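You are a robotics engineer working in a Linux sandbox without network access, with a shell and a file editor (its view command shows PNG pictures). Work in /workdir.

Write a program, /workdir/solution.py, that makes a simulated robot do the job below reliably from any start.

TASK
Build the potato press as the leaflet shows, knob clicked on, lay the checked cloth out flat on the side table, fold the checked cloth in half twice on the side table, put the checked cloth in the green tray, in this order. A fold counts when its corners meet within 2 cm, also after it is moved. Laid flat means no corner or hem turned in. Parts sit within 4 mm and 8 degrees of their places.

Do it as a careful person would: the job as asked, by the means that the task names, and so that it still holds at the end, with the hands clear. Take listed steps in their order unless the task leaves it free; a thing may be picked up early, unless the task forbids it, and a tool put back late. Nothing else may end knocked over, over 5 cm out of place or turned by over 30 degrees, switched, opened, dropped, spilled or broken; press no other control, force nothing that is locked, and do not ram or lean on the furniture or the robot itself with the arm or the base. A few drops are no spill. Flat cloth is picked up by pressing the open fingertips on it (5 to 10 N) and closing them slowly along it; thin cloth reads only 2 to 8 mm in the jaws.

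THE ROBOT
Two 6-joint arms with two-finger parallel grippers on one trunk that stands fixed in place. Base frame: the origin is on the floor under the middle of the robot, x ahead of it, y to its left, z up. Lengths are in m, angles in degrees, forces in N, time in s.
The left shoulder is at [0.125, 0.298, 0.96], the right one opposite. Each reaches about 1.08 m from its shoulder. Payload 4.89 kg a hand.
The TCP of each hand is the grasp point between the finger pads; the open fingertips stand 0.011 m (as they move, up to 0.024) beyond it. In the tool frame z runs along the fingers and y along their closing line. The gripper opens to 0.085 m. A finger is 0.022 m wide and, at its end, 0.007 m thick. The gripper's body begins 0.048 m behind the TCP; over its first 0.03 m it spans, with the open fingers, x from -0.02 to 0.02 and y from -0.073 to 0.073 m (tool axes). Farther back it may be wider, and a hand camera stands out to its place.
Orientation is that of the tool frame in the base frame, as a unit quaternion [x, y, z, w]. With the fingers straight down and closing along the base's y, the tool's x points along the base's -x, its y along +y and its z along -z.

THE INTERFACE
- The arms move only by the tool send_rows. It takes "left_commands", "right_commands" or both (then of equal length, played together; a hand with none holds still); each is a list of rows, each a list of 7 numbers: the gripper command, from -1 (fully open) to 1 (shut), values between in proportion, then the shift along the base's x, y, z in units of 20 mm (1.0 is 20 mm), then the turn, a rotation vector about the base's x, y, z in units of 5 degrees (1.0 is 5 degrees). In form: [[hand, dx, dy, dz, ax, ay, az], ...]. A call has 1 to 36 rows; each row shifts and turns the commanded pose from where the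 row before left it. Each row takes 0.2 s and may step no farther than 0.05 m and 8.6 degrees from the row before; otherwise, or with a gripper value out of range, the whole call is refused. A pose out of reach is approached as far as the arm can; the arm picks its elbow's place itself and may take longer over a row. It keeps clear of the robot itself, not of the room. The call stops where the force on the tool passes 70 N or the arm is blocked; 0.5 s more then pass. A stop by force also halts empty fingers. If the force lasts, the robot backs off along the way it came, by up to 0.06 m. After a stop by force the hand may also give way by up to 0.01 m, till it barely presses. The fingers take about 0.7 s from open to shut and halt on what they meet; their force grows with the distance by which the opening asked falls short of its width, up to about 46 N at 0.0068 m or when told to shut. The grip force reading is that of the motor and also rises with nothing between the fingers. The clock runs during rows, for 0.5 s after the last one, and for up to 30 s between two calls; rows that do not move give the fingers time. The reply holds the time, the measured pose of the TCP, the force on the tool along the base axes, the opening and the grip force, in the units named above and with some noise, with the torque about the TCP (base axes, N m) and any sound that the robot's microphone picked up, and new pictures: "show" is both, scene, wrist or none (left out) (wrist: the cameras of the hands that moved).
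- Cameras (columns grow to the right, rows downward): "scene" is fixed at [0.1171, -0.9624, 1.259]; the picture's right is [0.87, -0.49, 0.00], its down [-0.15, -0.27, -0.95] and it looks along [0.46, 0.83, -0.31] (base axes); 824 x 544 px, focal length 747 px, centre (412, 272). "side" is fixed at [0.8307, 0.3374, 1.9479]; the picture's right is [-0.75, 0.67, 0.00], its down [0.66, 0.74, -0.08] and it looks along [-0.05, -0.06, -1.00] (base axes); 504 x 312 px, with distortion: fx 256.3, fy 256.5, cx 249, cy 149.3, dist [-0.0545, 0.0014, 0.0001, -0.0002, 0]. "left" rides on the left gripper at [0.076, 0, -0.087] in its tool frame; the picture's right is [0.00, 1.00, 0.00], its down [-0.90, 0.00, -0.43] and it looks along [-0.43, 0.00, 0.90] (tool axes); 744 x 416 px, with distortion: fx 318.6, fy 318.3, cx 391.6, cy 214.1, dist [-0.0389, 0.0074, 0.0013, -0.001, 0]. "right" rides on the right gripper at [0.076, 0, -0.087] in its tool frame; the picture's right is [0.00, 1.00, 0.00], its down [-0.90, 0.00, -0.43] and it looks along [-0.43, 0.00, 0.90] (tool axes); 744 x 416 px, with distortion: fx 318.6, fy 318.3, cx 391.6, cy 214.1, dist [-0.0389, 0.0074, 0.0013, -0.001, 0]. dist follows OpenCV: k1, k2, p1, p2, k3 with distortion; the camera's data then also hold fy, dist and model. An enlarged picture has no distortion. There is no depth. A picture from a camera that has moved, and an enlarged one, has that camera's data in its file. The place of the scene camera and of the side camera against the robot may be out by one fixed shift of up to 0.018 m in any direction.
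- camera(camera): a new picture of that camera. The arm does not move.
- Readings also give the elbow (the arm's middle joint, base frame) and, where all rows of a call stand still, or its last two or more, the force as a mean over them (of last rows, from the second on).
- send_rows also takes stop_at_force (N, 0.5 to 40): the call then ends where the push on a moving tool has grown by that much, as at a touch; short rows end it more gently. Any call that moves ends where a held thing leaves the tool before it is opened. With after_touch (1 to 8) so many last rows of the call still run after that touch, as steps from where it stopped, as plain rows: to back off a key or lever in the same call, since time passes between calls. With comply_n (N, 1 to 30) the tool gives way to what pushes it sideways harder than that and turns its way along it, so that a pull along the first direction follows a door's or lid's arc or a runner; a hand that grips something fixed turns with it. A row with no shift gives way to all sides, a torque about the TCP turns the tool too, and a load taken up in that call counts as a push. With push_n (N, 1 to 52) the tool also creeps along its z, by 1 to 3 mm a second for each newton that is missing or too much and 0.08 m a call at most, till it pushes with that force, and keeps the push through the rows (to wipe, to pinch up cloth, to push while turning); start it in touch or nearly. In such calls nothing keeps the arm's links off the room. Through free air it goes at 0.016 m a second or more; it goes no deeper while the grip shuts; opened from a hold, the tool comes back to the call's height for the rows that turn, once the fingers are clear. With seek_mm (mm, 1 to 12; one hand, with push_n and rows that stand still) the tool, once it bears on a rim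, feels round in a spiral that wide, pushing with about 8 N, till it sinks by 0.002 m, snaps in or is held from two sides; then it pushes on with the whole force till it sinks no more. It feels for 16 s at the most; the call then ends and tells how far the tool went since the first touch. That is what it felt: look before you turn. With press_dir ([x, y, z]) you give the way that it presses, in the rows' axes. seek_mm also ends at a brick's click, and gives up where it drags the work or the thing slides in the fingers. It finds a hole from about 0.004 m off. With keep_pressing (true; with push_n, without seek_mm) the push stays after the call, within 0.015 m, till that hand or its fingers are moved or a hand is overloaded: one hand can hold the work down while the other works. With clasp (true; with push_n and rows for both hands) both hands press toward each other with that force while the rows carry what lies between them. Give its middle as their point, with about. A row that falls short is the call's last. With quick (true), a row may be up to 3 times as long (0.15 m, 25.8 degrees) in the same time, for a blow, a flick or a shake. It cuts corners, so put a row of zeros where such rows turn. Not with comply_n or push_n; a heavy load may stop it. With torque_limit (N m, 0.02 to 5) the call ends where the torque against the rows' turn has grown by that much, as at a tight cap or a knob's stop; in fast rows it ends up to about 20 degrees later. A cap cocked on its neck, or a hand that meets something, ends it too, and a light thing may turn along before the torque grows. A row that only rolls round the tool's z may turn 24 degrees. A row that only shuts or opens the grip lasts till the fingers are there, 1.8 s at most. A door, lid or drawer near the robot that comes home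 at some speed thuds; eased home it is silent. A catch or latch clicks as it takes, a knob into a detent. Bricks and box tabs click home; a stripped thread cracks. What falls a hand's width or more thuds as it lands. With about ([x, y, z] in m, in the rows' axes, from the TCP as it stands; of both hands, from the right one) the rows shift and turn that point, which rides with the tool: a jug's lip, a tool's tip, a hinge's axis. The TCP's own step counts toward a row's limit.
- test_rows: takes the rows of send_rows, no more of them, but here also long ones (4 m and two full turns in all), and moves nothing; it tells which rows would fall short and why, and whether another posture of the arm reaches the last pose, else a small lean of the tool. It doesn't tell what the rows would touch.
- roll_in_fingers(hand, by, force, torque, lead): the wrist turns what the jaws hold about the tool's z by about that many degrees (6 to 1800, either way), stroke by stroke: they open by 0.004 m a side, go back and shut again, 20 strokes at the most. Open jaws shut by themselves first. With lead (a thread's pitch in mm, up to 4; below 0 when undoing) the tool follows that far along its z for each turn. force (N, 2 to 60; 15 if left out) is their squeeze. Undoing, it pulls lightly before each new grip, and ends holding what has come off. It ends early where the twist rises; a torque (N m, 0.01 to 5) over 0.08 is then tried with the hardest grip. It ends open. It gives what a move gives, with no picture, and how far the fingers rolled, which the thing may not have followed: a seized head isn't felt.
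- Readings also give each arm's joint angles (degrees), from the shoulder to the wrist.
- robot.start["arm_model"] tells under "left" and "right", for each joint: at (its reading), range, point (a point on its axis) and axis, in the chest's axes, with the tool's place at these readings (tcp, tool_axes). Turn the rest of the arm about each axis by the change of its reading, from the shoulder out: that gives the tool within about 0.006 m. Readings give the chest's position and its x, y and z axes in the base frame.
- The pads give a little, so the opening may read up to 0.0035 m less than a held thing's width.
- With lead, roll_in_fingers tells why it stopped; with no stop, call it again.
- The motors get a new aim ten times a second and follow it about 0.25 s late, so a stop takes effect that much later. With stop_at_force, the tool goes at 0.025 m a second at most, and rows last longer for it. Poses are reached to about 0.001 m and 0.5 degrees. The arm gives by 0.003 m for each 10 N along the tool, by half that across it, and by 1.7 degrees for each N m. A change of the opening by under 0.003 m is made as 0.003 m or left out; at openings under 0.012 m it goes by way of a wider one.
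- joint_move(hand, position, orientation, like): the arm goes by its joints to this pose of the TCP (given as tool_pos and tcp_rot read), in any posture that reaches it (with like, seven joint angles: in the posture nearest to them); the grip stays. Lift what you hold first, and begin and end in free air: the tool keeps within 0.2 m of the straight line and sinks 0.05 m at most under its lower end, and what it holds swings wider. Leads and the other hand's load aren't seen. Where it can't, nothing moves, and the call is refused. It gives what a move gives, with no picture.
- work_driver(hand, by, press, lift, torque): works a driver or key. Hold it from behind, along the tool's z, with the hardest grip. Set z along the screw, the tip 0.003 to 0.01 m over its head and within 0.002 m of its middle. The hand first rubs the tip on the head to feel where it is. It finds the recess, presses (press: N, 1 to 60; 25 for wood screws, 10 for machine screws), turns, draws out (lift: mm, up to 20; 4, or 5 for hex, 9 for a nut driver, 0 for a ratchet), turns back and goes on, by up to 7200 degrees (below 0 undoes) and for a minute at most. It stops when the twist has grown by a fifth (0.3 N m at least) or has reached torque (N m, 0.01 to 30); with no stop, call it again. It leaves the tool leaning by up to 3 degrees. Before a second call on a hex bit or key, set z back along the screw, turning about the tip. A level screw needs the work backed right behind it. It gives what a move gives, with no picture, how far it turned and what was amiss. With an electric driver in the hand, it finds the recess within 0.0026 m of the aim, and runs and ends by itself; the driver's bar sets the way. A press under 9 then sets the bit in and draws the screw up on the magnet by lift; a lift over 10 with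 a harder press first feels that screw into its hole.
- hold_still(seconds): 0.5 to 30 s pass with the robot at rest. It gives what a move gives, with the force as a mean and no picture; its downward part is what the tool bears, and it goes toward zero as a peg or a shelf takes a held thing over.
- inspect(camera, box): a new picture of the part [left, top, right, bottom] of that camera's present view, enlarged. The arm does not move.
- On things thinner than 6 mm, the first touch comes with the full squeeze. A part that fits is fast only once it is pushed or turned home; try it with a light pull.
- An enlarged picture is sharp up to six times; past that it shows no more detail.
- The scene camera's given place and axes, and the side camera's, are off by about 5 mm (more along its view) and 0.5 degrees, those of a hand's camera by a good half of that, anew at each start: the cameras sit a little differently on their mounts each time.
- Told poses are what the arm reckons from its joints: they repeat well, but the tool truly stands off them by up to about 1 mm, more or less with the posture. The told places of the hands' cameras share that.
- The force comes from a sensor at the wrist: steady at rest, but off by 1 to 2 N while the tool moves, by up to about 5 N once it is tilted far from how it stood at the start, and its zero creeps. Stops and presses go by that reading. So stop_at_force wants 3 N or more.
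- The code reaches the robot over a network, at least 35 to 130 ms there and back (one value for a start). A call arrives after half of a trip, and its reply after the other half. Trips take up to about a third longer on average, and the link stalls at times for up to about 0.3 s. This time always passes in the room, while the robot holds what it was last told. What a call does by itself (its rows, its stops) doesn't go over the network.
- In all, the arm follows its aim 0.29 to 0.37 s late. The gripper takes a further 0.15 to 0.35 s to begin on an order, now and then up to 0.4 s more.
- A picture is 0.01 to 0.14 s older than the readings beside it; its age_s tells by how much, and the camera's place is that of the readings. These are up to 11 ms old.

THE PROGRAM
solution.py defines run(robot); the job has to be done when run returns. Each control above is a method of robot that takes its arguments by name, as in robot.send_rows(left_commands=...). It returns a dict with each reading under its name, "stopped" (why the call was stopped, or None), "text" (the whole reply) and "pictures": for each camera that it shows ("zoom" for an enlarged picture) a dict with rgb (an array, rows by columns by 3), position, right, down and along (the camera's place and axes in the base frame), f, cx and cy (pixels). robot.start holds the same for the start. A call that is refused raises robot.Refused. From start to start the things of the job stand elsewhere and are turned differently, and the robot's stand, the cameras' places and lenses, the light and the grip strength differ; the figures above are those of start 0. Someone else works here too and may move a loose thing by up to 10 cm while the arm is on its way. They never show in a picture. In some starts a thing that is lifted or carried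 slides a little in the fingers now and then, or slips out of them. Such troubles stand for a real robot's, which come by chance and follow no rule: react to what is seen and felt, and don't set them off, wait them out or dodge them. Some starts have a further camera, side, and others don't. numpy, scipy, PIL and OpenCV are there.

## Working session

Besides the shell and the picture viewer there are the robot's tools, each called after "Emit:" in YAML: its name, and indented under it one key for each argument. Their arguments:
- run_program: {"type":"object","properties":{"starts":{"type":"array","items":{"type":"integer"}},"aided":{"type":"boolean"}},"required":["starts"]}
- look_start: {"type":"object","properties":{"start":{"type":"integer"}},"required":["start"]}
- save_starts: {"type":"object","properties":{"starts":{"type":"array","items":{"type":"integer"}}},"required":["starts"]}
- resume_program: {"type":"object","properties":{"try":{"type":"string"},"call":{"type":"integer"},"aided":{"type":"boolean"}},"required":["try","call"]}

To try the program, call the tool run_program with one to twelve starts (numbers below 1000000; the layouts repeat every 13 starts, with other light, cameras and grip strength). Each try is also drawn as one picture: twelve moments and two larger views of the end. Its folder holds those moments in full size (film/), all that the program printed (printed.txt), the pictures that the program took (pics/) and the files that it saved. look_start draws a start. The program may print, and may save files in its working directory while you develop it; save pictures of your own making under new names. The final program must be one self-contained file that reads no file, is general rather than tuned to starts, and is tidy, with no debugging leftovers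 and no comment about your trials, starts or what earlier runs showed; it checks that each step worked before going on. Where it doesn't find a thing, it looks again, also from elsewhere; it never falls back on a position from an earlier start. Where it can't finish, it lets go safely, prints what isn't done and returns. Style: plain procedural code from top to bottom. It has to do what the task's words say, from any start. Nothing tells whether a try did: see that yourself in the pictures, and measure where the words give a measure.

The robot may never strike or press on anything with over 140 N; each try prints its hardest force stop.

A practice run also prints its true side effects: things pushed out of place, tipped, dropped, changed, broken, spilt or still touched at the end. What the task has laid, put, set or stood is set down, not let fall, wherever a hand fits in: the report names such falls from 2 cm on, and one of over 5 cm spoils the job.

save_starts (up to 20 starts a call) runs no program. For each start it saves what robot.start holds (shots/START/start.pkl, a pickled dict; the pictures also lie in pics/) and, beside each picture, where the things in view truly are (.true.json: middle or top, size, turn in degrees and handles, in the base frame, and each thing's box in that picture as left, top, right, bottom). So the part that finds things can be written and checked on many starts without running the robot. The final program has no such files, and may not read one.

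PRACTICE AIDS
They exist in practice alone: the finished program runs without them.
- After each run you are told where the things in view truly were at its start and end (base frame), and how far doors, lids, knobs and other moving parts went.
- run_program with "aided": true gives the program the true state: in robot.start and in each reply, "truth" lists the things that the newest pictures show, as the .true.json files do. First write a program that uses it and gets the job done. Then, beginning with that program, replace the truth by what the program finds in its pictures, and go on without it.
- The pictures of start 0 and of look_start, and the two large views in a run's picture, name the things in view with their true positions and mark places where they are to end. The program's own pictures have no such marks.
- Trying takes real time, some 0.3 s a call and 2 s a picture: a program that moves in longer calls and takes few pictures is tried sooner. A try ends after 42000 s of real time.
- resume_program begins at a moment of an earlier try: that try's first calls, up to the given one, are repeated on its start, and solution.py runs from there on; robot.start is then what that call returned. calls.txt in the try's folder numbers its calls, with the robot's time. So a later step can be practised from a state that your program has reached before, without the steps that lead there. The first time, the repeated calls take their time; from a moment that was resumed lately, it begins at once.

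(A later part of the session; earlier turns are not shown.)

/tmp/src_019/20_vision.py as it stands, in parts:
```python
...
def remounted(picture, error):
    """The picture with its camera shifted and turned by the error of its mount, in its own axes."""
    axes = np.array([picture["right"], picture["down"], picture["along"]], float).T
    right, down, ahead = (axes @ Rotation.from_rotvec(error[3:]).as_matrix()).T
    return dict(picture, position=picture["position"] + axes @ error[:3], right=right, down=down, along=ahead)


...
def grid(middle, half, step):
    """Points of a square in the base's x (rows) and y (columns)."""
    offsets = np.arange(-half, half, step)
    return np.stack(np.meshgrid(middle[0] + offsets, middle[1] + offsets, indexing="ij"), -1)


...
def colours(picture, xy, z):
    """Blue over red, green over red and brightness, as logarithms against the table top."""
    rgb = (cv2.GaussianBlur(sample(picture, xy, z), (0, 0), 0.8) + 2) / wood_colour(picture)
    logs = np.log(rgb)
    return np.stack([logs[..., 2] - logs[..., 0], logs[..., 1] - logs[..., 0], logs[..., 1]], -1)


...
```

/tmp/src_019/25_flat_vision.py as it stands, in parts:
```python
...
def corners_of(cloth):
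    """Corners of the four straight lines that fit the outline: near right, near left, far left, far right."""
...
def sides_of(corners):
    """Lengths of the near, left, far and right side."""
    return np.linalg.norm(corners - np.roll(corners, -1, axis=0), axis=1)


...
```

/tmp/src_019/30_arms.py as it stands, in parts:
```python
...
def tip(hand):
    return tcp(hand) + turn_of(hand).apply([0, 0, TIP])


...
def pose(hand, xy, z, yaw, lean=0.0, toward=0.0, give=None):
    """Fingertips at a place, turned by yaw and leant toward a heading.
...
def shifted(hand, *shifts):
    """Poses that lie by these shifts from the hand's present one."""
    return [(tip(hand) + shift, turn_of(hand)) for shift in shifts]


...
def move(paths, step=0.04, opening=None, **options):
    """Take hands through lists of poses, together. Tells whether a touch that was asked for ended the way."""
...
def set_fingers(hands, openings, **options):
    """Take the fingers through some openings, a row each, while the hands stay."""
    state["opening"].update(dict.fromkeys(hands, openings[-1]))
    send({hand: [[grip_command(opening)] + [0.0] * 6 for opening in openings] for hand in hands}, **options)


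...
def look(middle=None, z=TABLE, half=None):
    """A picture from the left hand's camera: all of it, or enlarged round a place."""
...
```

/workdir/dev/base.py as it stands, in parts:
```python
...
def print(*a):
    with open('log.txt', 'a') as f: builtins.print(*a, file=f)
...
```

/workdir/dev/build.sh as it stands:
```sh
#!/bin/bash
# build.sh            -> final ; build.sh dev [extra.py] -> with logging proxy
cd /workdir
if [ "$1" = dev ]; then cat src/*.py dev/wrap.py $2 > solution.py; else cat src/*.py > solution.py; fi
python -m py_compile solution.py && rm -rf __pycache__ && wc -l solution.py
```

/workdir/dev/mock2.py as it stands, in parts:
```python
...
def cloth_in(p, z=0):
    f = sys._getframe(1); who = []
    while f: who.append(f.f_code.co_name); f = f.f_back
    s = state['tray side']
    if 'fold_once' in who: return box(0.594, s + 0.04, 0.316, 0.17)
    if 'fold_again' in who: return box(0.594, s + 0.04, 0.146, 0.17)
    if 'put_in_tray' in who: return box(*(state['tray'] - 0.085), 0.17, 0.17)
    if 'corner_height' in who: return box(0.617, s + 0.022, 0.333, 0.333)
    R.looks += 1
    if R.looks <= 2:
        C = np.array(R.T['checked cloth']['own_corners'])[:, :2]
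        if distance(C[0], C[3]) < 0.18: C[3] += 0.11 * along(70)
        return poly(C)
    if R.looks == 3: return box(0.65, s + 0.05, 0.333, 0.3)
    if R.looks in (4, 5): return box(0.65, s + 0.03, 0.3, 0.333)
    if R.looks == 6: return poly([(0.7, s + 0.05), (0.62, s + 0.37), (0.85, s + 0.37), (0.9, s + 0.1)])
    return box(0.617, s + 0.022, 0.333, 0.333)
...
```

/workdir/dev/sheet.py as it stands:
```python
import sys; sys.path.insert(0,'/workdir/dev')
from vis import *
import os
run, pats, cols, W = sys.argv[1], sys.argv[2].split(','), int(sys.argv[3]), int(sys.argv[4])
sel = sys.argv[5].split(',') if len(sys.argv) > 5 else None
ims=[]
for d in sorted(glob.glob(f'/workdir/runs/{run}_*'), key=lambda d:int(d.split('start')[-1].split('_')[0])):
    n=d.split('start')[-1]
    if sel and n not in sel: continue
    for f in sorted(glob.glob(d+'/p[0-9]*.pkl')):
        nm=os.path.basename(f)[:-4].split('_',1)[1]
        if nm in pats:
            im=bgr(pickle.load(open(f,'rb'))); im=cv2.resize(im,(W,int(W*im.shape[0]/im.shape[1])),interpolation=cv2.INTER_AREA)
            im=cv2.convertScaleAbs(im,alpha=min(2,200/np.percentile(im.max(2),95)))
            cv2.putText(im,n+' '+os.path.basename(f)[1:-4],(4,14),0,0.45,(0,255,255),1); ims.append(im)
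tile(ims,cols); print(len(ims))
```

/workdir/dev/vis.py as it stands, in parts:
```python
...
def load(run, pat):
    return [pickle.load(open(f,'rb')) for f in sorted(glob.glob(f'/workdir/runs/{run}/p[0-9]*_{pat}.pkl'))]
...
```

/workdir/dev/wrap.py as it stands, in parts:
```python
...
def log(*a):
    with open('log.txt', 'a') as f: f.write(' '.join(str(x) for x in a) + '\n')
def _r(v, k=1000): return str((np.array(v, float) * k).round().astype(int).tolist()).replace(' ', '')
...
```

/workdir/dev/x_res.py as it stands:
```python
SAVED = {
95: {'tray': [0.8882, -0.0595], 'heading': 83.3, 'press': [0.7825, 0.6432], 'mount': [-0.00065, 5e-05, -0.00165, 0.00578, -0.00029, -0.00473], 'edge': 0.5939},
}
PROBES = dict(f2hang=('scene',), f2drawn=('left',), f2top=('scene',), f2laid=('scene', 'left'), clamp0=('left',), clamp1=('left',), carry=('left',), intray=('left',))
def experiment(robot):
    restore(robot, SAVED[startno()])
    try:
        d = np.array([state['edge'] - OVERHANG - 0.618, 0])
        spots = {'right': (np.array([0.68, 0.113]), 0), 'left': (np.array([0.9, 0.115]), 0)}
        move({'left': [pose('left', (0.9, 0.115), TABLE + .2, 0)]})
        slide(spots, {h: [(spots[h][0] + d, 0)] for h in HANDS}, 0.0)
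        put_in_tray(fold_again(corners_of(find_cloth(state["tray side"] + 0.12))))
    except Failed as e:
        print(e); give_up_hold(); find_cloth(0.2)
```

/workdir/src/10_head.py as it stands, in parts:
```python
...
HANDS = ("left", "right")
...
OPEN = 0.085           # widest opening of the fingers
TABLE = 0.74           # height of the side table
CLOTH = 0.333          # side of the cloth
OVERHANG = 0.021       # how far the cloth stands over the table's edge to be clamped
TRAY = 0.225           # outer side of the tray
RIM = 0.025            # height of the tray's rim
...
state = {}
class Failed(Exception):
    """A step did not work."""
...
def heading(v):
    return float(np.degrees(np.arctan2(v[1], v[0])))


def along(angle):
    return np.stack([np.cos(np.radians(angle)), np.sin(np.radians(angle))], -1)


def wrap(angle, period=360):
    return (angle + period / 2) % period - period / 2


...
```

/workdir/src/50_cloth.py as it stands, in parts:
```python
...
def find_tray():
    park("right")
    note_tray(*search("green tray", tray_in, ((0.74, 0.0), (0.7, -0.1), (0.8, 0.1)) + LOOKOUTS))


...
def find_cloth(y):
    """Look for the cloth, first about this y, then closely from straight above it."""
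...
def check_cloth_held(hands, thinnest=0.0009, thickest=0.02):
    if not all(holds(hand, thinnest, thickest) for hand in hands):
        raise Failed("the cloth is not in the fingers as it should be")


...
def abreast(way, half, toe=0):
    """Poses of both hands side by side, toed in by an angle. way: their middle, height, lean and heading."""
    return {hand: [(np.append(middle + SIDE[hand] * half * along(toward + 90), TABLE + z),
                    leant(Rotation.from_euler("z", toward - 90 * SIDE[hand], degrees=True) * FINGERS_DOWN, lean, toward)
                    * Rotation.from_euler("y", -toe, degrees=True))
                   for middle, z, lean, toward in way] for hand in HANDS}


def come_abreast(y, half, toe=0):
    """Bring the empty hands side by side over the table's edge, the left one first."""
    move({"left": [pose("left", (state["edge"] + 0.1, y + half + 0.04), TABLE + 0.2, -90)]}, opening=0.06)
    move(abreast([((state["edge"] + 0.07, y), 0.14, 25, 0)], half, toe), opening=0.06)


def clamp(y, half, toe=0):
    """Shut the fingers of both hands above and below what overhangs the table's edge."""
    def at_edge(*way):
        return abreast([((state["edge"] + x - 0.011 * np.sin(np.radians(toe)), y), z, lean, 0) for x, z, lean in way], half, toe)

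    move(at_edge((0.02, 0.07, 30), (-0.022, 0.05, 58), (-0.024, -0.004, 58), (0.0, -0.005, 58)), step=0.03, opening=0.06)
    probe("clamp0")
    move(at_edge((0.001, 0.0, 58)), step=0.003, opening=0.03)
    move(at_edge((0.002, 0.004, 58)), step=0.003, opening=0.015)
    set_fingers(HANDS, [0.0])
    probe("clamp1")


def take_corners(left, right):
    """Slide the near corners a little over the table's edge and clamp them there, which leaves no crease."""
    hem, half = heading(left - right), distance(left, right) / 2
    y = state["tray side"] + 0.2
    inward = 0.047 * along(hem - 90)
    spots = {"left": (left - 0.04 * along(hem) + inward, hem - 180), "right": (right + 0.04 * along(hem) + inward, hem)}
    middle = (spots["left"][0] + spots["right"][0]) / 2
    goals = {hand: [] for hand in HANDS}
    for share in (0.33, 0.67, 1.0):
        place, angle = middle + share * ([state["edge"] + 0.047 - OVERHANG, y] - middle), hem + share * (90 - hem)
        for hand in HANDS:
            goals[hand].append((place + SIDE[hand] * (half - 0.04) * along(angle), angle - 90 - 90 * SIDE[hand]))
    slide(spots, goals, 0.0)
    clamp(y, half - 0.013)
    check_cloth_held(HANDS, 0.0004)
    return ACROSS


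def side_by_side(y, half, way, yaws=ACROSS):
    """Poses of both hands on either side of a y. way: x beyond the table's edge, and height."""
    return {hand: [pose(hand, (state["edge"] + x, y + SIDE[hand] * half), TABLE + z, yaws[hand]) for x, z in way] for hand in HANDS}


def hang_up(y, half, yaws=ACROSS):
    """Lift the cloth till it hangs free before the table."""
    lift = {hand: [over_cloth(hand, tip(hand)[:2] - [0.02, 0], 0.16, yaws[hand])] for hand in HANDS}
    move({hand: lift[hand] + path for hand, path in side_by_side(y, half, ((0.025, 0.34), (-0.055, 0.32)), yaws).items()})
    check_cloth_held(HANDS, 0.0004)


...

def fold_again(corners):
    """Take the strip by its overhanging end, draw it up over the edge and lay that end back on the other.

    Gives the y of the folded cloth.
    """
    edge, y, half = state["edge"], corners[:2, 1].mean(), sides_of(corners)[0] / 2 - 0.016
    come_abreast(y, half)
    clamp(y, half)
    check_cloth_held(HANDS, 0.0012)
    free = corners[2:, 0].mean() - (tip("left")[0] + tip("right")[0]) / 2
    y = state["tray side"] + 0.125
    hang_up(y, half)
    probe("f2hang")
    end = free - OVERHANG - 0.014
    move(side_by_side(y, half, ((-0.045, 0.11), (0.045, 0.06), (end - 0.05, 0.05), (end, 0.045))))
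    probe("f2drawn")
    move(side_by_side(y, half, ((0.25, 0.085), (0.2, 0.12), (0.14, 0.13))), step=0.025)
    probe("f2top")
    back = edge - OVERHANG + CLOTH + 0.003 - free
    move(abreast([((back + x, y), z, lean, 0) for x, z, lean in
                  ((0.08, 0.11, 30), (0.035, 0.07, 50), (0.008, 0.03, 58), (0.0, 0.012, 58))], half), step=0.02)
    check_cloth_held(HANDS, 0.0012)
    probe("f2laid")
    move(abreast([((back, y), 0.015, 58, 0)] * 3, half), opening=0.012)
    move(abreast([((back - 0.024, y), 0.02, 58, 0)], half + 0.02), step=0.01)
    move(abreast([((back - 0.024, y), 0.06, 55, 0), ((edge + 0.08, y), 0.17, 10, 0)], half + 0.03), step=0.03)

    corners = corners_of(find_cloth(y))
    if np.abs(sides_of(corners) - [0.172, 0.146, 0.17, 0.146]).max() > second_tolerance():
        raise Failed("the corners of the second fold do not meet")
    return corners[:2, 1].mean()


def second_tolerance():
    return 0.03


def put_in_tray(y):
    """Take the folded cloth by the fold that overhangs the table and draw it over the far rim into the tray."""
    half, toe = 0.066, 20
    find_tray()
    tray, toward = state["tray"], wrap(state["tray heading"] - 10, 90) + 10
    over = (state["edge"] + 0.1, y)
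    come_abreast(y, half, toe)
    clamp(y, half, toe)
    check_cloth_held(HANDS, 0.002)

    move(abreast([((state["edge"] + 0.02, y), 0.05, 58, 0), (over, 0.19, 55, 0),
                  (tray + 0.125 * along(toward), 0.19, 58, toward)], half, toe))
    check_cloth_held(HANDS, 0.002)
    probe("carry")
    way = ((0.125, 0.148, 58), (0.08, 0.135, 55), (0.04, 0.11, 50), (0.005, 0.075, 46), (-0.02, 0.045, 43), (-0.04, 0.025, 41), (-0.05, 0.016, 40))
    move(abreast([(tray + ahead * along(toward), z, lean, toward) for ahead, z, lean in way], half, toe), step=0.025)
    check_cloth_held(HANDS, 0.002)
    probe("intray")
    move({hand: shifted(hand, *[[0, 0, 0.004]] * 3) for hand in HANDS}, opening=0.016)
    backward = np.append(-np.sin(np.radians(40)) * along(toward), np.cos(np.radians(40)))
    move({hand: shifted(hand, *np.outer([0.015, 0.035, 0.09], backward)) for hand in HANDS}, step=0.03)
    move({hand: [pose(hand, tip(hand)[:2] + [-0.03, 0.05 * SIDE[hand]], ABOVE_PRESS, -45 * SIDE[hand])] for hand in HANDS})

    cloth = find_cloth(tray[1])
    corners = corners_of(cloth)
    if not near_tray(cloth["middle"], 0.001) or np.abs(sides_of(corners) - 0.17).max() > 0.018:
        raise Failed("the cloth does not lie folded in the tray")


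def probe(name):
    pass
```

```bash
cd /workdir; grep -E "^CLOTH|set_fingers|sides_of|slide|FAIL" runs/023_start95/log.txt | cut -c1-130; python dev/sheet.py 023 findcloth-experimentZ,f2hangs,f2tops,f2laids,findcloth-foldagainZ,findcloth-putintrayZ 4 380
```

```text
  414.4 #3 reach_over/slide/experiment 12 l [901,116,860] F[0,0,2] w0.0 r [680,113,860] F[2,0,0] w0.0  
  416.0 #4 reach_over/slide/experiment 4 l [901,115,772] F[0,0,1] w0.0 r [680,113,772] F[1,0,-1] w0.0  
  417.9 #5 set_on_table/slide/experiment 6 l [900,115,745] F[0,1,1] w0.0 r [680,113,745] F[1,0,0] w0.0  
  419.7 #6 set_fingers/slide/experiment 5 l [900,115,742] F[-1,1,6] w0.0 r [681,113,741] F[-1,-1,6] w0.0  
  421.3 #7 slide/experiment 4 l [856,115,742] F[2,0,6] w0.0 r [637,113,741] F[4,0,6] w0.0  
  422.4 #8 slide/experiment 2 l [855,115,779] F[0,0,1] w0.0 r [634,113,777] F[1,0,-1] w0.0  
CLOTH findcloth-experimentZ 0.49 [[913,261,6],[910,268,3],[574,274,-2],[580,272,-2]]
OK sides_of [] [0.172, 0.32, 0.1693, 0.3196]
CLOTH clamp0 0.49 [[913,261,6],[910,268,3],[574,274,-2],[580,272,-2]]
  447.3 #22 set_fingers/clamp/fold_again 1 l [598,262,747] F[1,-2,6] w2.3 r [596,121,744] F[2,3,-1] w12.9  
CLOTH clamp1 0.49 [[911,260,6],[907,267,3],[576,272,20],[582,270,15]]
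CLOTH f2hang 0.06 [[529,247,6],[522,252,8],[539,269,341],[538,267,336]]
CLOTH f2drawn 0.45 [[590,265,3],[593,270,4],[877,269,68],[876,266,63]]
CLOTH f2top 0.29 [[590,265,3],[593,270,4],[734,270,153],[733,267,148]]
CLOTH f2laid 0.27 [[587,265,1],[592,271,1],[570,269,26],[576,266,21]]
CLOTH findcloth-foldagainZ 0.31 [[608,263,2],[615,267,5],[618,53,1],[638,34,1]]
OK sides_of [] [0.3651, 0.1969, 0.1669, 0.1272]
FAIL fold_again [] the corners of the second fold do not meet
CLOTH findcloth-experimentZ 0.31 [[608,263,2],[615,267,5],[618,53,1],[638,34,1]]
6
```

View /workdir/m.png

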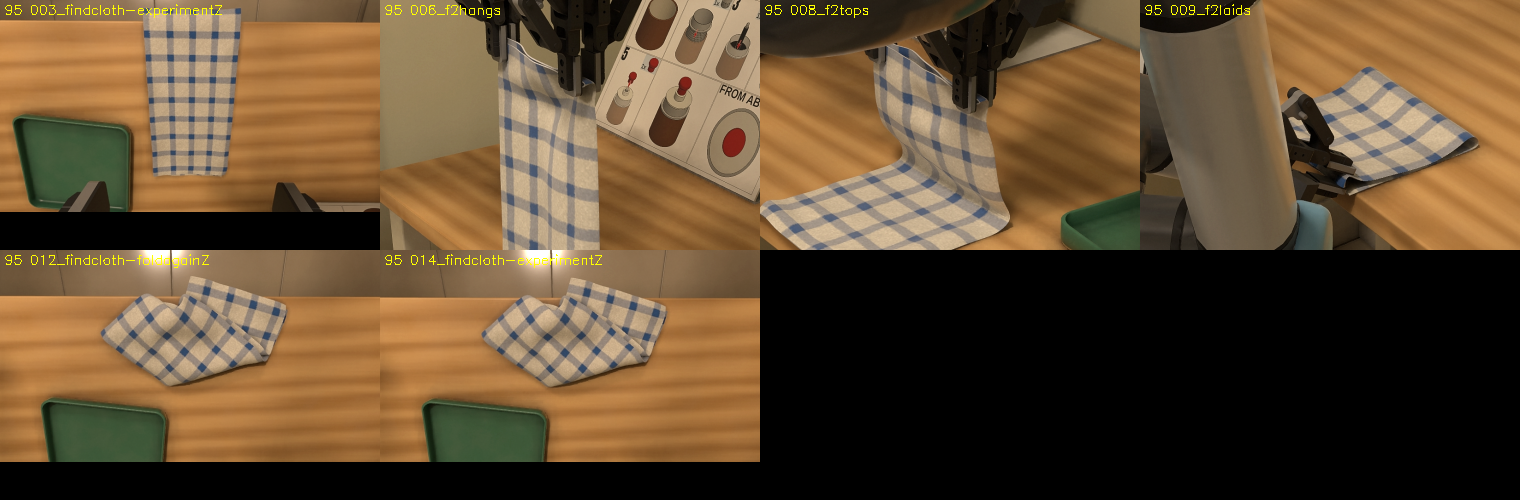

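```bash
cd /workdir; grep -E "^  [0-9]" runs/023_start95/log.txt | sed -n '14,32p' | cut -c1-200
```

```text
  438.7 #17 come_abreast/fold_again/experiment 12 l [664,261,880] F[0,0,1] w60.1 r [663,122,880] F[2,2,0] w60.4  
  441.5 #18 clamp/fold_again/experiment 10 l [594,262,735] F[-2,-1,1] w60.1 r [594,122,735] F[2,3,-1] w60.4  
  443.4 #20 clamp/fold_again/experiment 2 l [594,261,740] F[-1,-2,1] w30.0 r [594,122,740] F[3,3,-1] w30.4  
  445.3 #21 clamp/fold_again/experiment 2 l [597,262,744] F[-2,-2,0] w14.9 r [596,121,744] F[2,3,-1] w14.9  
  447.3 #22 set_fingers/clamp/fold_again 1 l [598,262,747] F[1,-2,6] w2.3 r [596,121,744] F[2,3,-1] w12.9  
  451.3 #24 hang_up/fold_again/experiment 16 l [538,259,1058] F[1,0,1] w2.3 r [539,119,1060] F[1,0,0] w12.9  
  455.7 #27 fold_again/experiment 16 l [877,258,785] F[1,0,1] w2.3 r [876,118,786] F[1,1,0] w12.9  
  458.4 #29 fold_again/experiment 9 l [734,260,869] F[1,1,1] w2.3 r [734,119,870] F[1,0,0] w12.5  
  461.6 #31 fold_again/experiment 12 l [591,258,753] F[-1,-2,1] w2.3 r [592,118,752] F[4,3,0] w12.9  
  463.2 #34 fold_again/experiment 3 l [591,258,755] F[-1,-1,0] w12.5 r [591,119,755] F[3,3,0] w14.5  
  464.8 #35 fold_again/experiment 4 l [568,279,760] F[-1,-2,0] w12.5 r [567,99,761] F[3,3,0] w14.5  
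  467.3 #36 fold_again/experiment 8 l [674,288,911] F[0,-1,0] w12.5 r [674,89,909] F[1,0,0] w13.9  
  470.5 #37 park/find_cloth/fold_again 12 r [550,-299,990] F[1,0,-1] w84.8  
  473.6 #38 search/find_cloth/fold_again 12 l [714,189,1130] F[0,0,0] w84.8  
  475.5 #40 find_cloth/fold_again/experiment 3 l [684,112,1082] F[1,1,1] w84.8  
  477.1 #42 search/find_cloth/experiment 3 l [714,200,1129] F[0,1,0] w84.8  
  478.8 #44 find_cloth/experiment 3 l [684,112,1083] F[1,1,0] w84.8  
```

```bash
cd /workdir; python - <<'E'
s=open('src/50_cloth.py').read()
s=s.replace('''    end = free - OVERHANG - 0.014
    move(side_by_side(y, half, ((-0.045, 0.11), (0.045, 0.06), (end - 0.05, 0.05), (end, 0.045))))''','''    end = free - OVERHANG - 0.012
    move(side_by_side(y, half, ((-0.045, 0.11), (0.045, 0.06), (end - 0.06, 0.035), (end, 0.02))))''')
s=s.replace('((0.25, 0.085), (0.2, 0.12), (0.14, 0.13))','((0.272, 0.05), (0.245, 0.09), (0.2, 0.12), (0.14, 0.13))')
s=s.replace('''    move(abreast([((back, y), 0.015, 58, 0)] * 3, half), opening=0.012)
''','''    move(abreast([((back, y), 0.016, 58, 0)] * 3, half), opening=max(map(width, HANDS)) + 0.012)
''')
open('src/50_cloth.py','w').write(s)
x=open('dev/x_res.py').read()
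x=x.replace("clamp0=('left',), clamp1=('left',)","clamp0=('right',), clamp1=('right',)").replace("f2hang=('scene',)","f2hang=('right',)").replace("f2top=('scene',), ","").replace("f2laid=('scene', 'left')","f2laid=('left',)")
open('dev/x_res.py','w').write(x)
E
dev/build.sh dev dev/x_res.py
```

```text
1209 solution.py
```

Emit:
resume_program:
  try: "018_start95"
  call: 216
  aided: true

```text
start 95: the program ran to its end; ended at 522 s after 64 calls; force stops 0; side effects: none; picture: runs/024_start95/film.png
truly, at the start (base frame, m): press beaker middle [0.765, 0.409, 0.777], turned 36.0 degrees; press sieve middle [0.895, 0.638, 0.775], turned -49.0 degrees; press plunger middle [0.773, 0.607, 0.789], turned 89.0 degrees; guide lid middle [0.663, 0.624, 0.751], turned -162.0 degrees; press knob middle [0.652, 0.451, 0.755], turned 24.0 degrees; checked cloth middle [0.819, 0.182, 0.76], its own corners [[0.744, 0.226, 0.741], [0.78, 0.135, 0.741], [0.916, 0.113, 0.741], [0.9, 0.333, 0.741]], 31% lying open; side table top [0.895, 0.2, 0.74], turned -90.0 degrees; cloth tray top [0.889, -0.061, 0.744], turned -97.0 degrees; green tray middle [0.889, -0.061, 0.752], turned -97.0 degrees
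truly, at the end (base frame, m): press beaker middle [0.783, 0.644, 0.777], turned 37.0 degrees; press sieve middle [0.782, 0.643, 0.805], turned -95.0 degrees; guide lid middle [0.783, 0.643, 0.845], turned 164.0 degrees; press knob middle [0.783, 0.644, 0.873], turned -11.0 degrees; checked cloth middle [0.755, -0.147, 0.762], its own corners [[0.739, -0.095, 0.756], [0.781, -0.154, 0.751], [0.723, -0.053, 0.741], [0.718, -0.056, 0.741]], 22% lying open; side table top [0.895, 0.2, 0.74], turned -90.0 degrees; cloth tray top [0.889, -0.061, 0.744], turned -97.0 degrees; green tray middle [0.889, -0.061, 0.752], turned -97.0 degrees
the cloth does not lie folded in the tray
```

```bash
cd /workdir; grep -E "^CLOTH|set_fingers/cl|sides_of|FAIL" runs/024_start95/log.txt | cut -c1-130; python dev/sheet.py 024 clamp0r,clamp1r,f2hangr,findcloth-foldagainZ,findcloth-putintrayZ 4 480
```

```text
CLOTH findcloth-experimentZ 0.49 [[913,262,6],[909,269,3],[574,274,-2],[580,271,-2]]
OK sides_of [] [0.1719, 0.3195, 0.169, 0.3203]
CLOTH clamp0 0.49 [[913,262,6],[909,269,3],[574,274,-2],[580,271,-2]]
  449.3 #22 set_fingers/clamp/fold_again 1 l [596,261,747] F[0,-2,7] w2.3 r [596,122,744] F[2,3,-1] w12.5  
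CLOTH clamp1 0.49 [[910,262,6],[907,269,3],[576,272,20],[582,270,15]]
CLOTH f2hang 0.05 [[540,244,4],[532,250,6],[539,269,339],[538,267,334]]
CLOTH f2drawn 0.47 [[581,245,-13],[580,253,-7],[879,268,42],[878,266,37]]
CLOTH f2laid 0.26 [[579,245,-12],[579,253,-5],[571,269,25],[577,267,21]]
CLOTH findcloth-foldagainZ 0.26 [[579,243,-17],[578,251,-11],[565,267,-5],[568,262,-6]]
OK sides_of [] [0.1805, 0.1416, 0.174, 0.1307]
CLOTH clamp0 0.25 [[579,243,-17],[578,251,-11],[565,267,-5],[568,262,-6]]
  495.8 #47 set_fingers/clamp/put_in_tray 1 l [590,242,747] F[-7,-3,6] w4.3 r [592,110,744] F[0,4,-2] w11.9  
CLOTH clamp1 0.25 [[590,237,4],[585,242,9],[566,268,23],[568,261,20]]
CLOTH carry 0.1 [[1021,-15,183],[1016,-10,188],[999,17,203],[1001,11,199]]
CLOTH intray 0.25 [[844,7,14],[841,12,20],[830,39,39],[830,32,35]]
CLOTH findcloth-putintrayZ 0.22 [[739,-95,16],[781,-154,11],[723,-53,1],[718,-56,1]]
OK sides_of [] [0.187, 0.1618, 0.1605, 0.1501]
FAIL put_in_tray [] the cloth does not lie folded in the tray
CLOTH findcloth-experimentZ 0.22 [[739,-95,16],[781,-154,11],[723,-53,1],[718,-56,1]]
7
```

View /workdir/m.png

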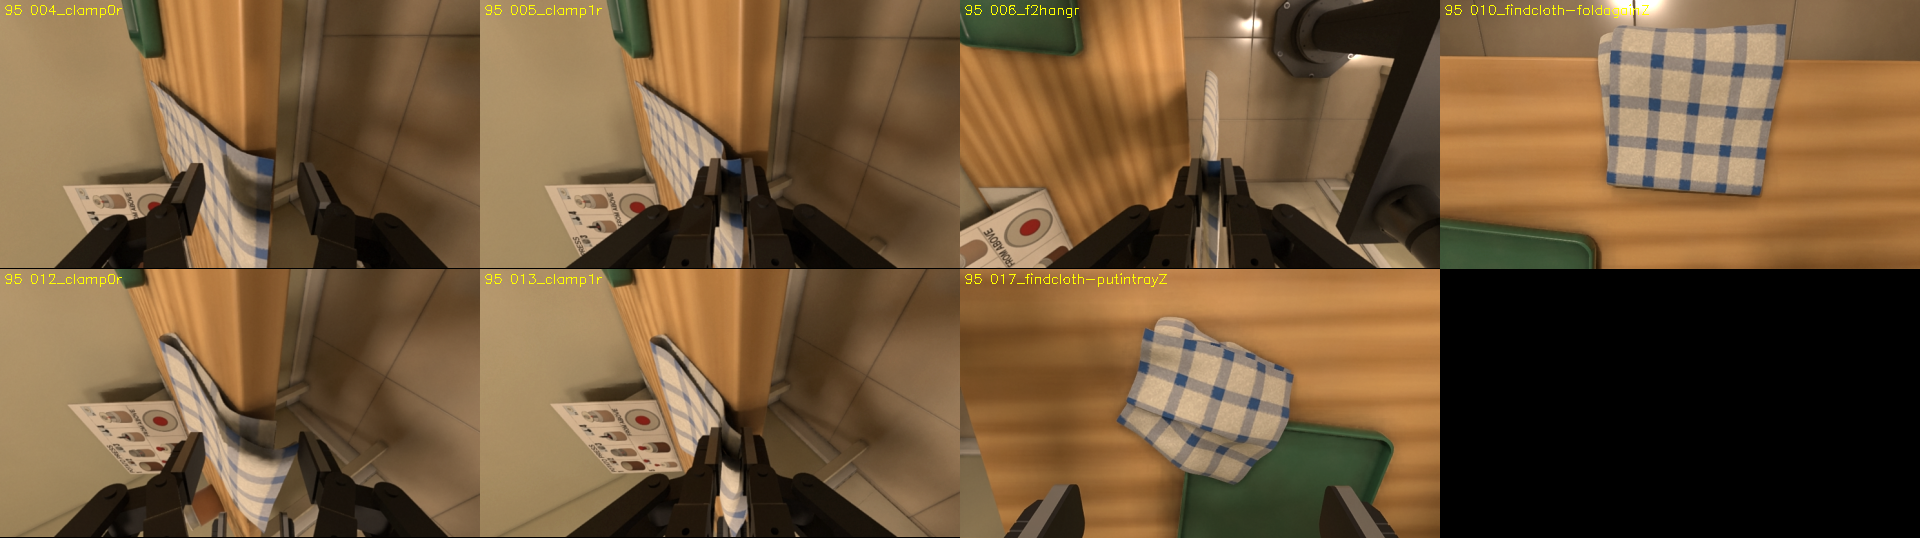

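```bash
cd /workdir; python - <<'E'
s=open('src/50_cloth.py').read()
a=s.index('def clamp('); b=s.index('def take_corners(')
s=s[:a]+'''def clamp(y, half, toe=0):
    """Lift what overhangs the table's edge on the lower finger of each hand, and shut the upper finger on it."""
    def lower_finger(opening, *way):
        """Poses at which the lower fingertip is at these places, from the edge."""
        drawn_back = np.interp(opening, (0.035, 0.05, OPEN), (0, 0.002, 0.013))
        middles = np.array(way) + drawn_back * along(LEAN - 90) + opening / 2 * along(LEAN)
        edge = state["edge"] - 0.011 * np.sin(np.radians(toe))
        return abreast([((edge + x, y), z, LEAN, 0) for x, z in middles], half, toe)

    move(lower_finger(0.064, (-0.03, 0.05), (-0.046, 0.015), (-0.046, -0.034), (-0.004, -0.034)), step=0.025, opening=0.064)
    probe("clamp0")
    move(lower_finger(0.064, (-0.004, -0.005)), step=0.012)
    for opening in (0.046, 0.028, 0.013):
        move(lower_finger(opening, (-0.003, -0.002)), step=0.005, opening=opening)
    set_fingers(HANDS, [0.0])
    probe("clamp1")


def loosen():
    """Open the leant fingers just enough to draw them off the cloth, the lower ones staying at their height."""
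    opening = max(map(width, HANDS)) + 0.012
    move({hand: shifted(hand, *[[0, 0, 0.004]] * 3) for hand in HANDS}, opening=opening)


'''+s[b:]
a=s.index('def fold_again('); b=s.index('def second_tolerance(')
s=s[:a]+'''def clamp_folded(left_side, toe=0):
    """Clamp the folded cloth at its open left corner and a little short of its right one, where the fold is bulky.

    Gives the y between the hands.
    """
    y = left_side - 0.015 - FOLDED_HOLD
    move({"left": [pose("left", (state["edge"] + 0.1, left_side + 0.03), TABLE + 0.2, -90)]}, opening=0.064)
    move(abreast([((state["edge"] + 0.07, y), 0.14, 25, 0)], FOLDED_HOLD, toe), opening=0.064)
    clamp(y, FOLDED_HOLD, toe)
    check_cloth_held(HANDS, 0.0012)
    return y


def fold_again(corners):
    """Take the strip by its overhanging end, draw it up over the edge and lay that end back on the other.

    Gives the y of the folded cloth's left side.
    """
    edge, half, y = state["edge"], FOLDED_HOLD, state["tray side"] + 0.14
    clamp_folded(corners[1, 1])
    free = corners[2:, 0].mean() - (tip("left")[0] + tip("right")[0]) / 2
    hang_up(y, half)
    probe("f2hang")
    end = free - OVERHANG - 0.014
    move(side_by_side(y, half, ((-0.045, 0.11), (0.045, 0.06), (end - 0.06, 0.035), (end, 0.02))))
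    probe("f2drawn")
    move(side_by_side(y, half, ((0.272, 0.05), (0.245, 0.09), (0.2, 0.12), (0.15, 0.13))), step=0.025)

    hem = cloth_in(look())["hem"]
    lower_end = hem[(hem[:, 0] > edge + 0.004) & (hem[:, 0] < edge + 0.025), 1]
    aside = np.max(lower_end, initial=-1) - (y + half + 0.015)
    probe("f2top", aside)
    if abs(aside) > 0.04:
        raise Failed("the strip's other end does not lie at the edge")
    back = np.array([edge - OVERHANG + CLOTH + 0.008 - free, y + aside])
    toward = 1.5 * heading((free, -aside))
    way = ((0.08, 0.11, 30), (0.035, 0.07, 50), (0.008, 0.03, LEAN), (0.0, 0.012, LEAN))
    move(abreast([(back + x * along(toward), z, lean, toward) for x, z, lean in way], half), step=0.02)
    check_cloth_held(HANDS, 0.0012)
    probe("f2laid")
    loosen()
    move(abreast([(back - [0.028, 0], 0.025, LEAN, 0)], half + 0.012), step=0.01)
    move(abreast([(back - [0.028, 0], 0.06, 55, 0), (back + [0.08, 0], 0.17, 10, 0)], half + 0.03), step=0.03)

    corners = corners_of(find_cloth(y))
    if np.abs(sides_of(corners) - [0.172, 0.146, 0.17, 0.146]).max() > second_tolerance():
        raise Failed("the corners of the second fold do not meet")
    return corners[1, 1]


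'''+s[b:]
a=s.index('def come_abreast('); b=s.index('def clamp(')
s=s[:a]+s[b:]
a=s.index('def put_in_tray('); b=s.index('    check_cloth_held(HANDS, 0.002)\n    probe("carry")')
s=s[:a]+'''def put_in_tray(left_side):
    """Take the folded cloth by the corners that overhang the table and draw it over the far rim into the tray."""
    half, toe = FOLDED_HOLD, 20
    find_tray()
    toward = wrap(state["tray heading"] - 10, 90) + 10
    tray = state["tray"] + 0.014 * along(toward + 90)
    y = clamp_folded(left_side, toe)
    move(abreast([((state["edge"] + 0.02, y), 0.05, LEAN, 0), ((state["edge"] + 0.1, y), 0.19, 55, 0),
                  (tray + 0.125 * along(toward), 0.19, 58, toward)], half, toe))
'''+s[b:]
s=s.replace('''    move({hand: shifted(hand, *[[0, 0, 0.004]] * 3) for hand in HANDS}, opening=0.016)
''','''    loosen()
''')
s=s.replace('def probe(name):','def probe(name, *values):')
open('src/50_cloth.py','w').write(s)
h=open('src/10_head.py').read()
h=h.replace('''TRAY = 0.225 ''','''LEAN = 58              # how far the fingers lean from upright to clamp it
FOLDED_HOLD = 0.056    # half the distance between the hands on the folded cloth
TRAY = 0.225 ''')
open('src/10_head.py','w').write(h)
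w=open('dev/wrap.py').read()
w=w.replace("def probe(name):\n","def probe(name, *values):\n    if values: log('VALUE', name, _r(values))\n")
open('dev/wrap.py','w').write(w)
m=open('dev/mock2.py').read()
m=m.replace("    if 'fold_again' in who:","    if 'fold_again' in who:")
open('dev/mock2.py','w').write(m)
x=open('dev/x_res.py').read()
x=x.replace("PROBES = dict(","PROBES = dict(f2top=(), ")
open('dev/x_res.py','w').write(x)
E
python dev/mock2.py 2>&1 | cut -c1-330 | sort | uniq -c;  dev/build.sh dev dev/x_res.py
```

```text
      1 0 calls 187 t 331 side -0.033  {}
      1 1 calls 187 t 331 side -0.033  {}
      1 10 calls 187 t 333 side 0.041  {}
      1 11 calls 187 t 338 side 0.046  {}
      1 12 calls 178 t 305 side 0.030  {}
      1 2 calls 187 t 331 side -0.026  {}
      1 3 calls 187 t 333 side -0.007  {}
      1 4 calls 187 t 334 side 0.063  {}
      1 5 calls 187 t 333 side 0.013  {}
      1 6 calls 187 t 332 side 0.029  {}
      1 7 calls 187 t 335 side 0.063  {}
      1 8 calls 187 t 332 side -0.020  {}
      1 9 calls 187 t 332 side 0.038  {}
     13 Done: build the press, lay the cloth flat, fold it twice, put it in the tray
1231 solution.py
```

Emit:
resume_program:
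  try: "018_start95"
  call: 216
  aided: true

```text
start 95: the program ran to its end; ended at 479 s after 41 calls; force stops 0; side effects: none; picture: runs/025_start95/film.png
truly, at the start (base frame, m): press beaker middle [0.765, 0.409, 0.777], turned 36.0 degrees; press sieve middle [0.895, 0.638, 0.775], turned -49.0 degrees; press plunger middle [0.773, 0.607, 0.789], turned 89.0 degrees; guide lid middle [0.663, 0.624, 0.751], turned -162.0 degrees; press knob middle [0.652, 0.451, 0.755], turned 24.0 degrees; checked cloth middle [0.819, 0.182, 0.76], its own corners [[0.744, 0.226, 0.741], [0.78, 0.135, 0.741], [0.916, 0.113, 0.741], [0.9, 0.333, 0.741]], 31% lying open; side table top [0.895, 0.2, 0.74], turned -90.0 degrees; cloth tray top [0.889, -0.061, 0.744], turned -97.0 degrees; green tray middle [0.889, -0.061, 0.752], turned -97.0 degrees
truly, at the end (base frame, m): press beaker middle [0.783, 0.644, 0.777], turned 37.0 degrees; press sieve middle [0.782, 0.643, 0.805], turned -95.0 degrees; guide lid middle [0.783, 0.643, 0.845], turned 164.0 degrees; press knob middle [0.783, 0.644, 0.873], turned -11.0 degrees; checked cloth middle [0.786, 0.235, 0.742], its own corners [[0.607, 0.281, 0.741], [0.617, 0.29, 0.748], [0.949, 0.334, 0.741], [0.937, 0.331, 0.743]], 52% lying open; side table top [0.895, 0.2, 0.74], turned -90.0 degrees; cloth tray top [0.889, -0.061, 0.744], turned -97.0 degrees
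the strip's other end does not lie at the edge
```

```bash
cd /workdir; grep -E "^CLOTH|set_fingers/cl|sides_of|FAIL|VALUE" runs/025_start95/log.txt | cut -c1-130; python dev/sheet.py 025 clamp0r,clamp1r,foldagain-experiment,findcloth-foldagainZ,findcloth-putintrayZ 4 400
```

```text
CLOTH findcloth-experimentZ 0.49 [[913,261,6],[909,268,3],[574,274,-2],[579,271,-2]]
CLOTH clamp0 0.49 [[913,261,6],[909,268,3],[574,274,-2],[579,271,-2]]
  450.4 #24 set_fingers/clamp/clamp_folded 1 l [595,262,747] F[0,-2,6] w2.3 r [595,150,746] F[4,3,4] w2.3  
CLOTH clamp1 0.49 [[911,262,6],[907,269,3],[577,273,18],[582,270,14]]
CLOTH f2hang 0.06 [[518,253,3],[511,259,6],[539,271,338],[538,268,333]]
CLOTH f2drawn 0.46 [[580,246,-15],[580,254,-5],[879,271,40],[878,268,35]]
VALUE f2top [40]
CLOTH f2top 0.3 [[580,245,-16],[580,254,-5],[743,272,150],[743,269,145]]
FAIL fold_again [] the strip's other end does not lie at the edge
CLOTH findcloth-experimentZ 0.52 [[607,281,1],[617,290,8],[949,334,1],[937,331,3]]
3
```

View /workdir/m.png

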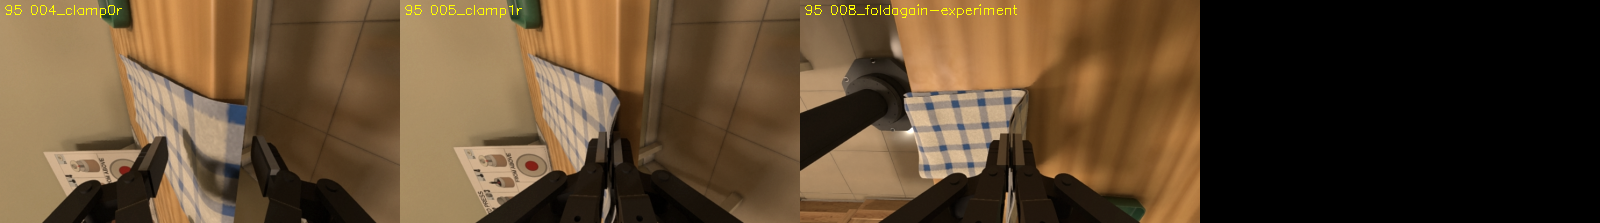

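```bash
cd /workdir; cat dev/vis.py | head -30; cat > /tmp/v1.py <<'E'
import sys,glob,pickle; sys.path.insert(0,'/workdir/dev')
exec(''.join(open(f).read() for f in sorted(glob.glob('/workdir/src/*.py'))))
p=pickle.load(open(glob.glob('/workdir/runs/025_start95/p008*')[0],'rb')); state['edge']=p['edge']
q=remounted(p,p['mount']); hem=cloth_in(q)['hem']
for x in np.arange(0.594,0.72,0.008):
    s=hem[np.abs(hem[:,0]-x)<0.002,1]; print('%.3f %.3f %.3f'%(x,s.min(),s.max()) if len(s) else '',end=' | ')
xy=grid((0.66,0.19),0.13,0.001); c=colours(q,xy,TABLE+.002)
print(); print(np.round(np.nanmean(c[:,60:190,0],1)[30:140:3],2), xy[30,0,0])
E
python /tmp/v1.py
```

```text
import numpy as np, cv2, pickle, glob
def load(run, pat):
    return [pickle.load(open(f,'rb')) for f in sorted(glob.glob(f'/workdir/runs/{run}/p[0-9]*_{pat}.pkl'))]
def proj(p, X):
    d = np.asarray(X,float) - p['position']
    z = d @ p['along']; x = d @ p['right'] / z; y = d @ p['down'] / z
    if 'dist' in p:
        k1,k2,p1,p2,_ = p['dist']; r2=x*x+y*y; s=1+k1*r2+k2*r2*r2
        x,y = x*s+2*p1*x*y+p2*(r2+2*x*x), y*s+p1*(r2+2*y*y)+2*p2*x*y
    return np.stack([x*p['f']+p['cx'], y*p.get('fy',p['f'])+p['cy']],-1)
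def tr(p,name):
    for t in p['truth'] or []:
        if t['name']==name: return t
def bgr(p): return np.ascontiguousarray(p['rgb'][:,:,::-1])
def tile(ims, cols, f='/workdir/m.png'):
    H=max(i.shape[0] for i in ims); W=max(i.shape[1] for i in ims)
    ims=[cv2.copyMakeBorder(i if i.ndim==3 else cv2.cvtColor(i,cv2.COLOR_GRAY2BGR),0,H-i.shape[0],0,W-i.shape[1],0) for i in ims]
    while len(ims)%cols: ims.append(np.zeros_like(ims[0]))
    cv2.imwrite(f,np.vstack([np.hstack(ims[i:i+cols]) for i in range(0,len(ims),cols)]))
def rect(p, x0,x1,y0,y1, z, res=0.001):
    X,Y=np.meshgrid(np.arange(x1,x0,-res),np.arange(y1,y0,-res),indexing='ij')
    u=proj(p,np.stack([X,Y,np.full_like(X,z)],-1)).astype(np.float32)
    return cv2.remap(p['rgb'],u[...,0],u[...,1],cv2.INTER_LINEAR)
def bright(im): return cv2.convertScaleAbs(np.ascontiguousarray(im[...,::-1]),alpha=min(2.5,210/np.percentile(im.max(2),97)))
import json,os
def start(n):
    s=pickle.load(open(f'/workdir/shots/{n}/start.pkl','rb')); T={}
    for c in ('scene','side','left','right'):
        f=f'/workdir/shots/{n}/pics/000_{c}.true.json'
        if os.path.exists(f):
0.594 0.074 0.316 | 0.602 0.078 0.312 | 0.610 0.088 0.310 | 0.618 0.090 0.313 | 0.626 0.095 0.317 | 0.634 0.100 0.317 | 0.642 0.104 0.315 | 0.650 0.105 0.312 | 0.658 0.099 0.315 | 0.666 0.093 0.319 | 0.674 0.095 0.319 | 0.682 0.099 0.316 | 0.690 0.104 0.312 | 0.698 0.116 0.310 | 0.706 0.145 0.307 | 0.714 0.174 0.304 | 
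[0.65 0.65 0.66 0.65 0.63 0.62 0.63 0.75 0.88 0.92 0.95 0.9  0.84 0.81
 0.8  0.8  0.8  0.8  0.83 0.91 0.97 1.04 1.06 1.05 0.99 0.92 0.85 0.81
 0.81 0.81 0.81 0.82 0.89 0.95 1.02 1.06 1.05] 0.56
```

```bash
cd /workdir; cat > /tmp/v1.py <<'E'
import sys,glob,pickle; sys.path.insert(0,'/workdir/dev')
exec(''.join(open(f).read() for f in sorted(glob.glob('/workdir/src/*.py'))))
from scipy.signal import find_peaks
p=pickle.load(open(glob.glob('/workdir/runs/025_start95/p008*')[0],'rb')); state['edge']=p['edge']
q=remounted(p,p['mount'])
xy=grid((0.66,0.19),0.13,0.001); c=colours(q,xy,TABLE+.002)
print(np.round(np.nanmean(c[78:118,:,0],0)[130:260:4],2), xy[0,130,1])
for r,s in (('018',94),('018',96),('018',102),('019',107),('019',112),('019',114)):
    p=pickle.load(open(sorted(glob.glob(f'/workdir/runs/{r}_start{s}/p*findcloth-layflatZ*'))[-1],'rb')); state['edge']=p['edge']; q=remounted(p,p['mount'])
    C=np.array([t for t in p['truth'] if t['name']=='checked cloth'][0]['own_corners'])[:,:2]
    C=C[np.argsort(C[:,0])]; N=C[:2][np.argsort(C[:2,1])]; F=C[2:][np.argsort(C[2:,1])]
    u,v=np.meshgrid(np.linspace(-.03,1.03,354),np.linspace(-.03,1.03,354),indexing='ij')
    XY=(1-u)[...,None]*((1-v)[...,None]*N[0]+v[...,None]*N[1])+u[...,None]*((1-v)[...,None]*F[0]+v[...,None]*F[1])
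    c=colours(q,XY,TABLE+.002)[...,0]
    for ax in (1,0):
        pr=cv2.GaussianBlur(np.nanmean(np.moveaxis(c,ax,1)[:,30:-30],1).astype(np.float32),(0,0),2).ravel()
        print(s,'xy'[1-ax],(find_peaks(pr,prominence=.08)[0]-10).tolist(), 'len %.0f'%(1000*np.linalg.norm((F[0]-N[0]) if ax else (N[1]-N[0]))))
E
python /tmp/v1.py
```

```text
[0.8  0.87 1.1  1.13 0.94 0.81 0.8  0.8  0.79 0.79 0.81 1.01 1.15 1.14
 0.89 0.8  0.81 1.06 0.65 0.42 0.42 0.41 0.41 0.41 0.41 0.4  0.38 0.38
 0.4  0.4  0.4  0.38 0.36] 0.1900000000000001
94 x [12, 52, 92, 131, 171, 210, 250, 290, 329] len 331
94 y [13, 53, 93, 133, 173, 213, 252, 292, 330] len 332
96 x [12, 53, 93, 134, 174, 214, 254, 294, 334] len 328
96 y [13, 52, 92, 132, 171, 211, 251, 290, 328] len 333
102 x [11, 51, 91, 131, 171, 211, 252, 292, 330] len 333
102 y [14, 54, 94, 134, 174, 214, 253, 292, 331] len 330
107 x [12, 51, 92, 132, 171, 211, 251, 290, 329] len 332
107 y [14, 53, 93, 132, 171, 211, 250, 289, 326] len 335
112 x [10, 51, 91, 131, 171, 211, 251, 291, 331] len 323
112 y [7, 47, 88, 128, 169, 210, 250, 290, 328] len 331
114 x [3, 42, 83, 125, 166, 208, 249, 290, 330] len 328
114 y [14, 54, 94, 135, 175, 215, 256, 296, 330] len 335
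```

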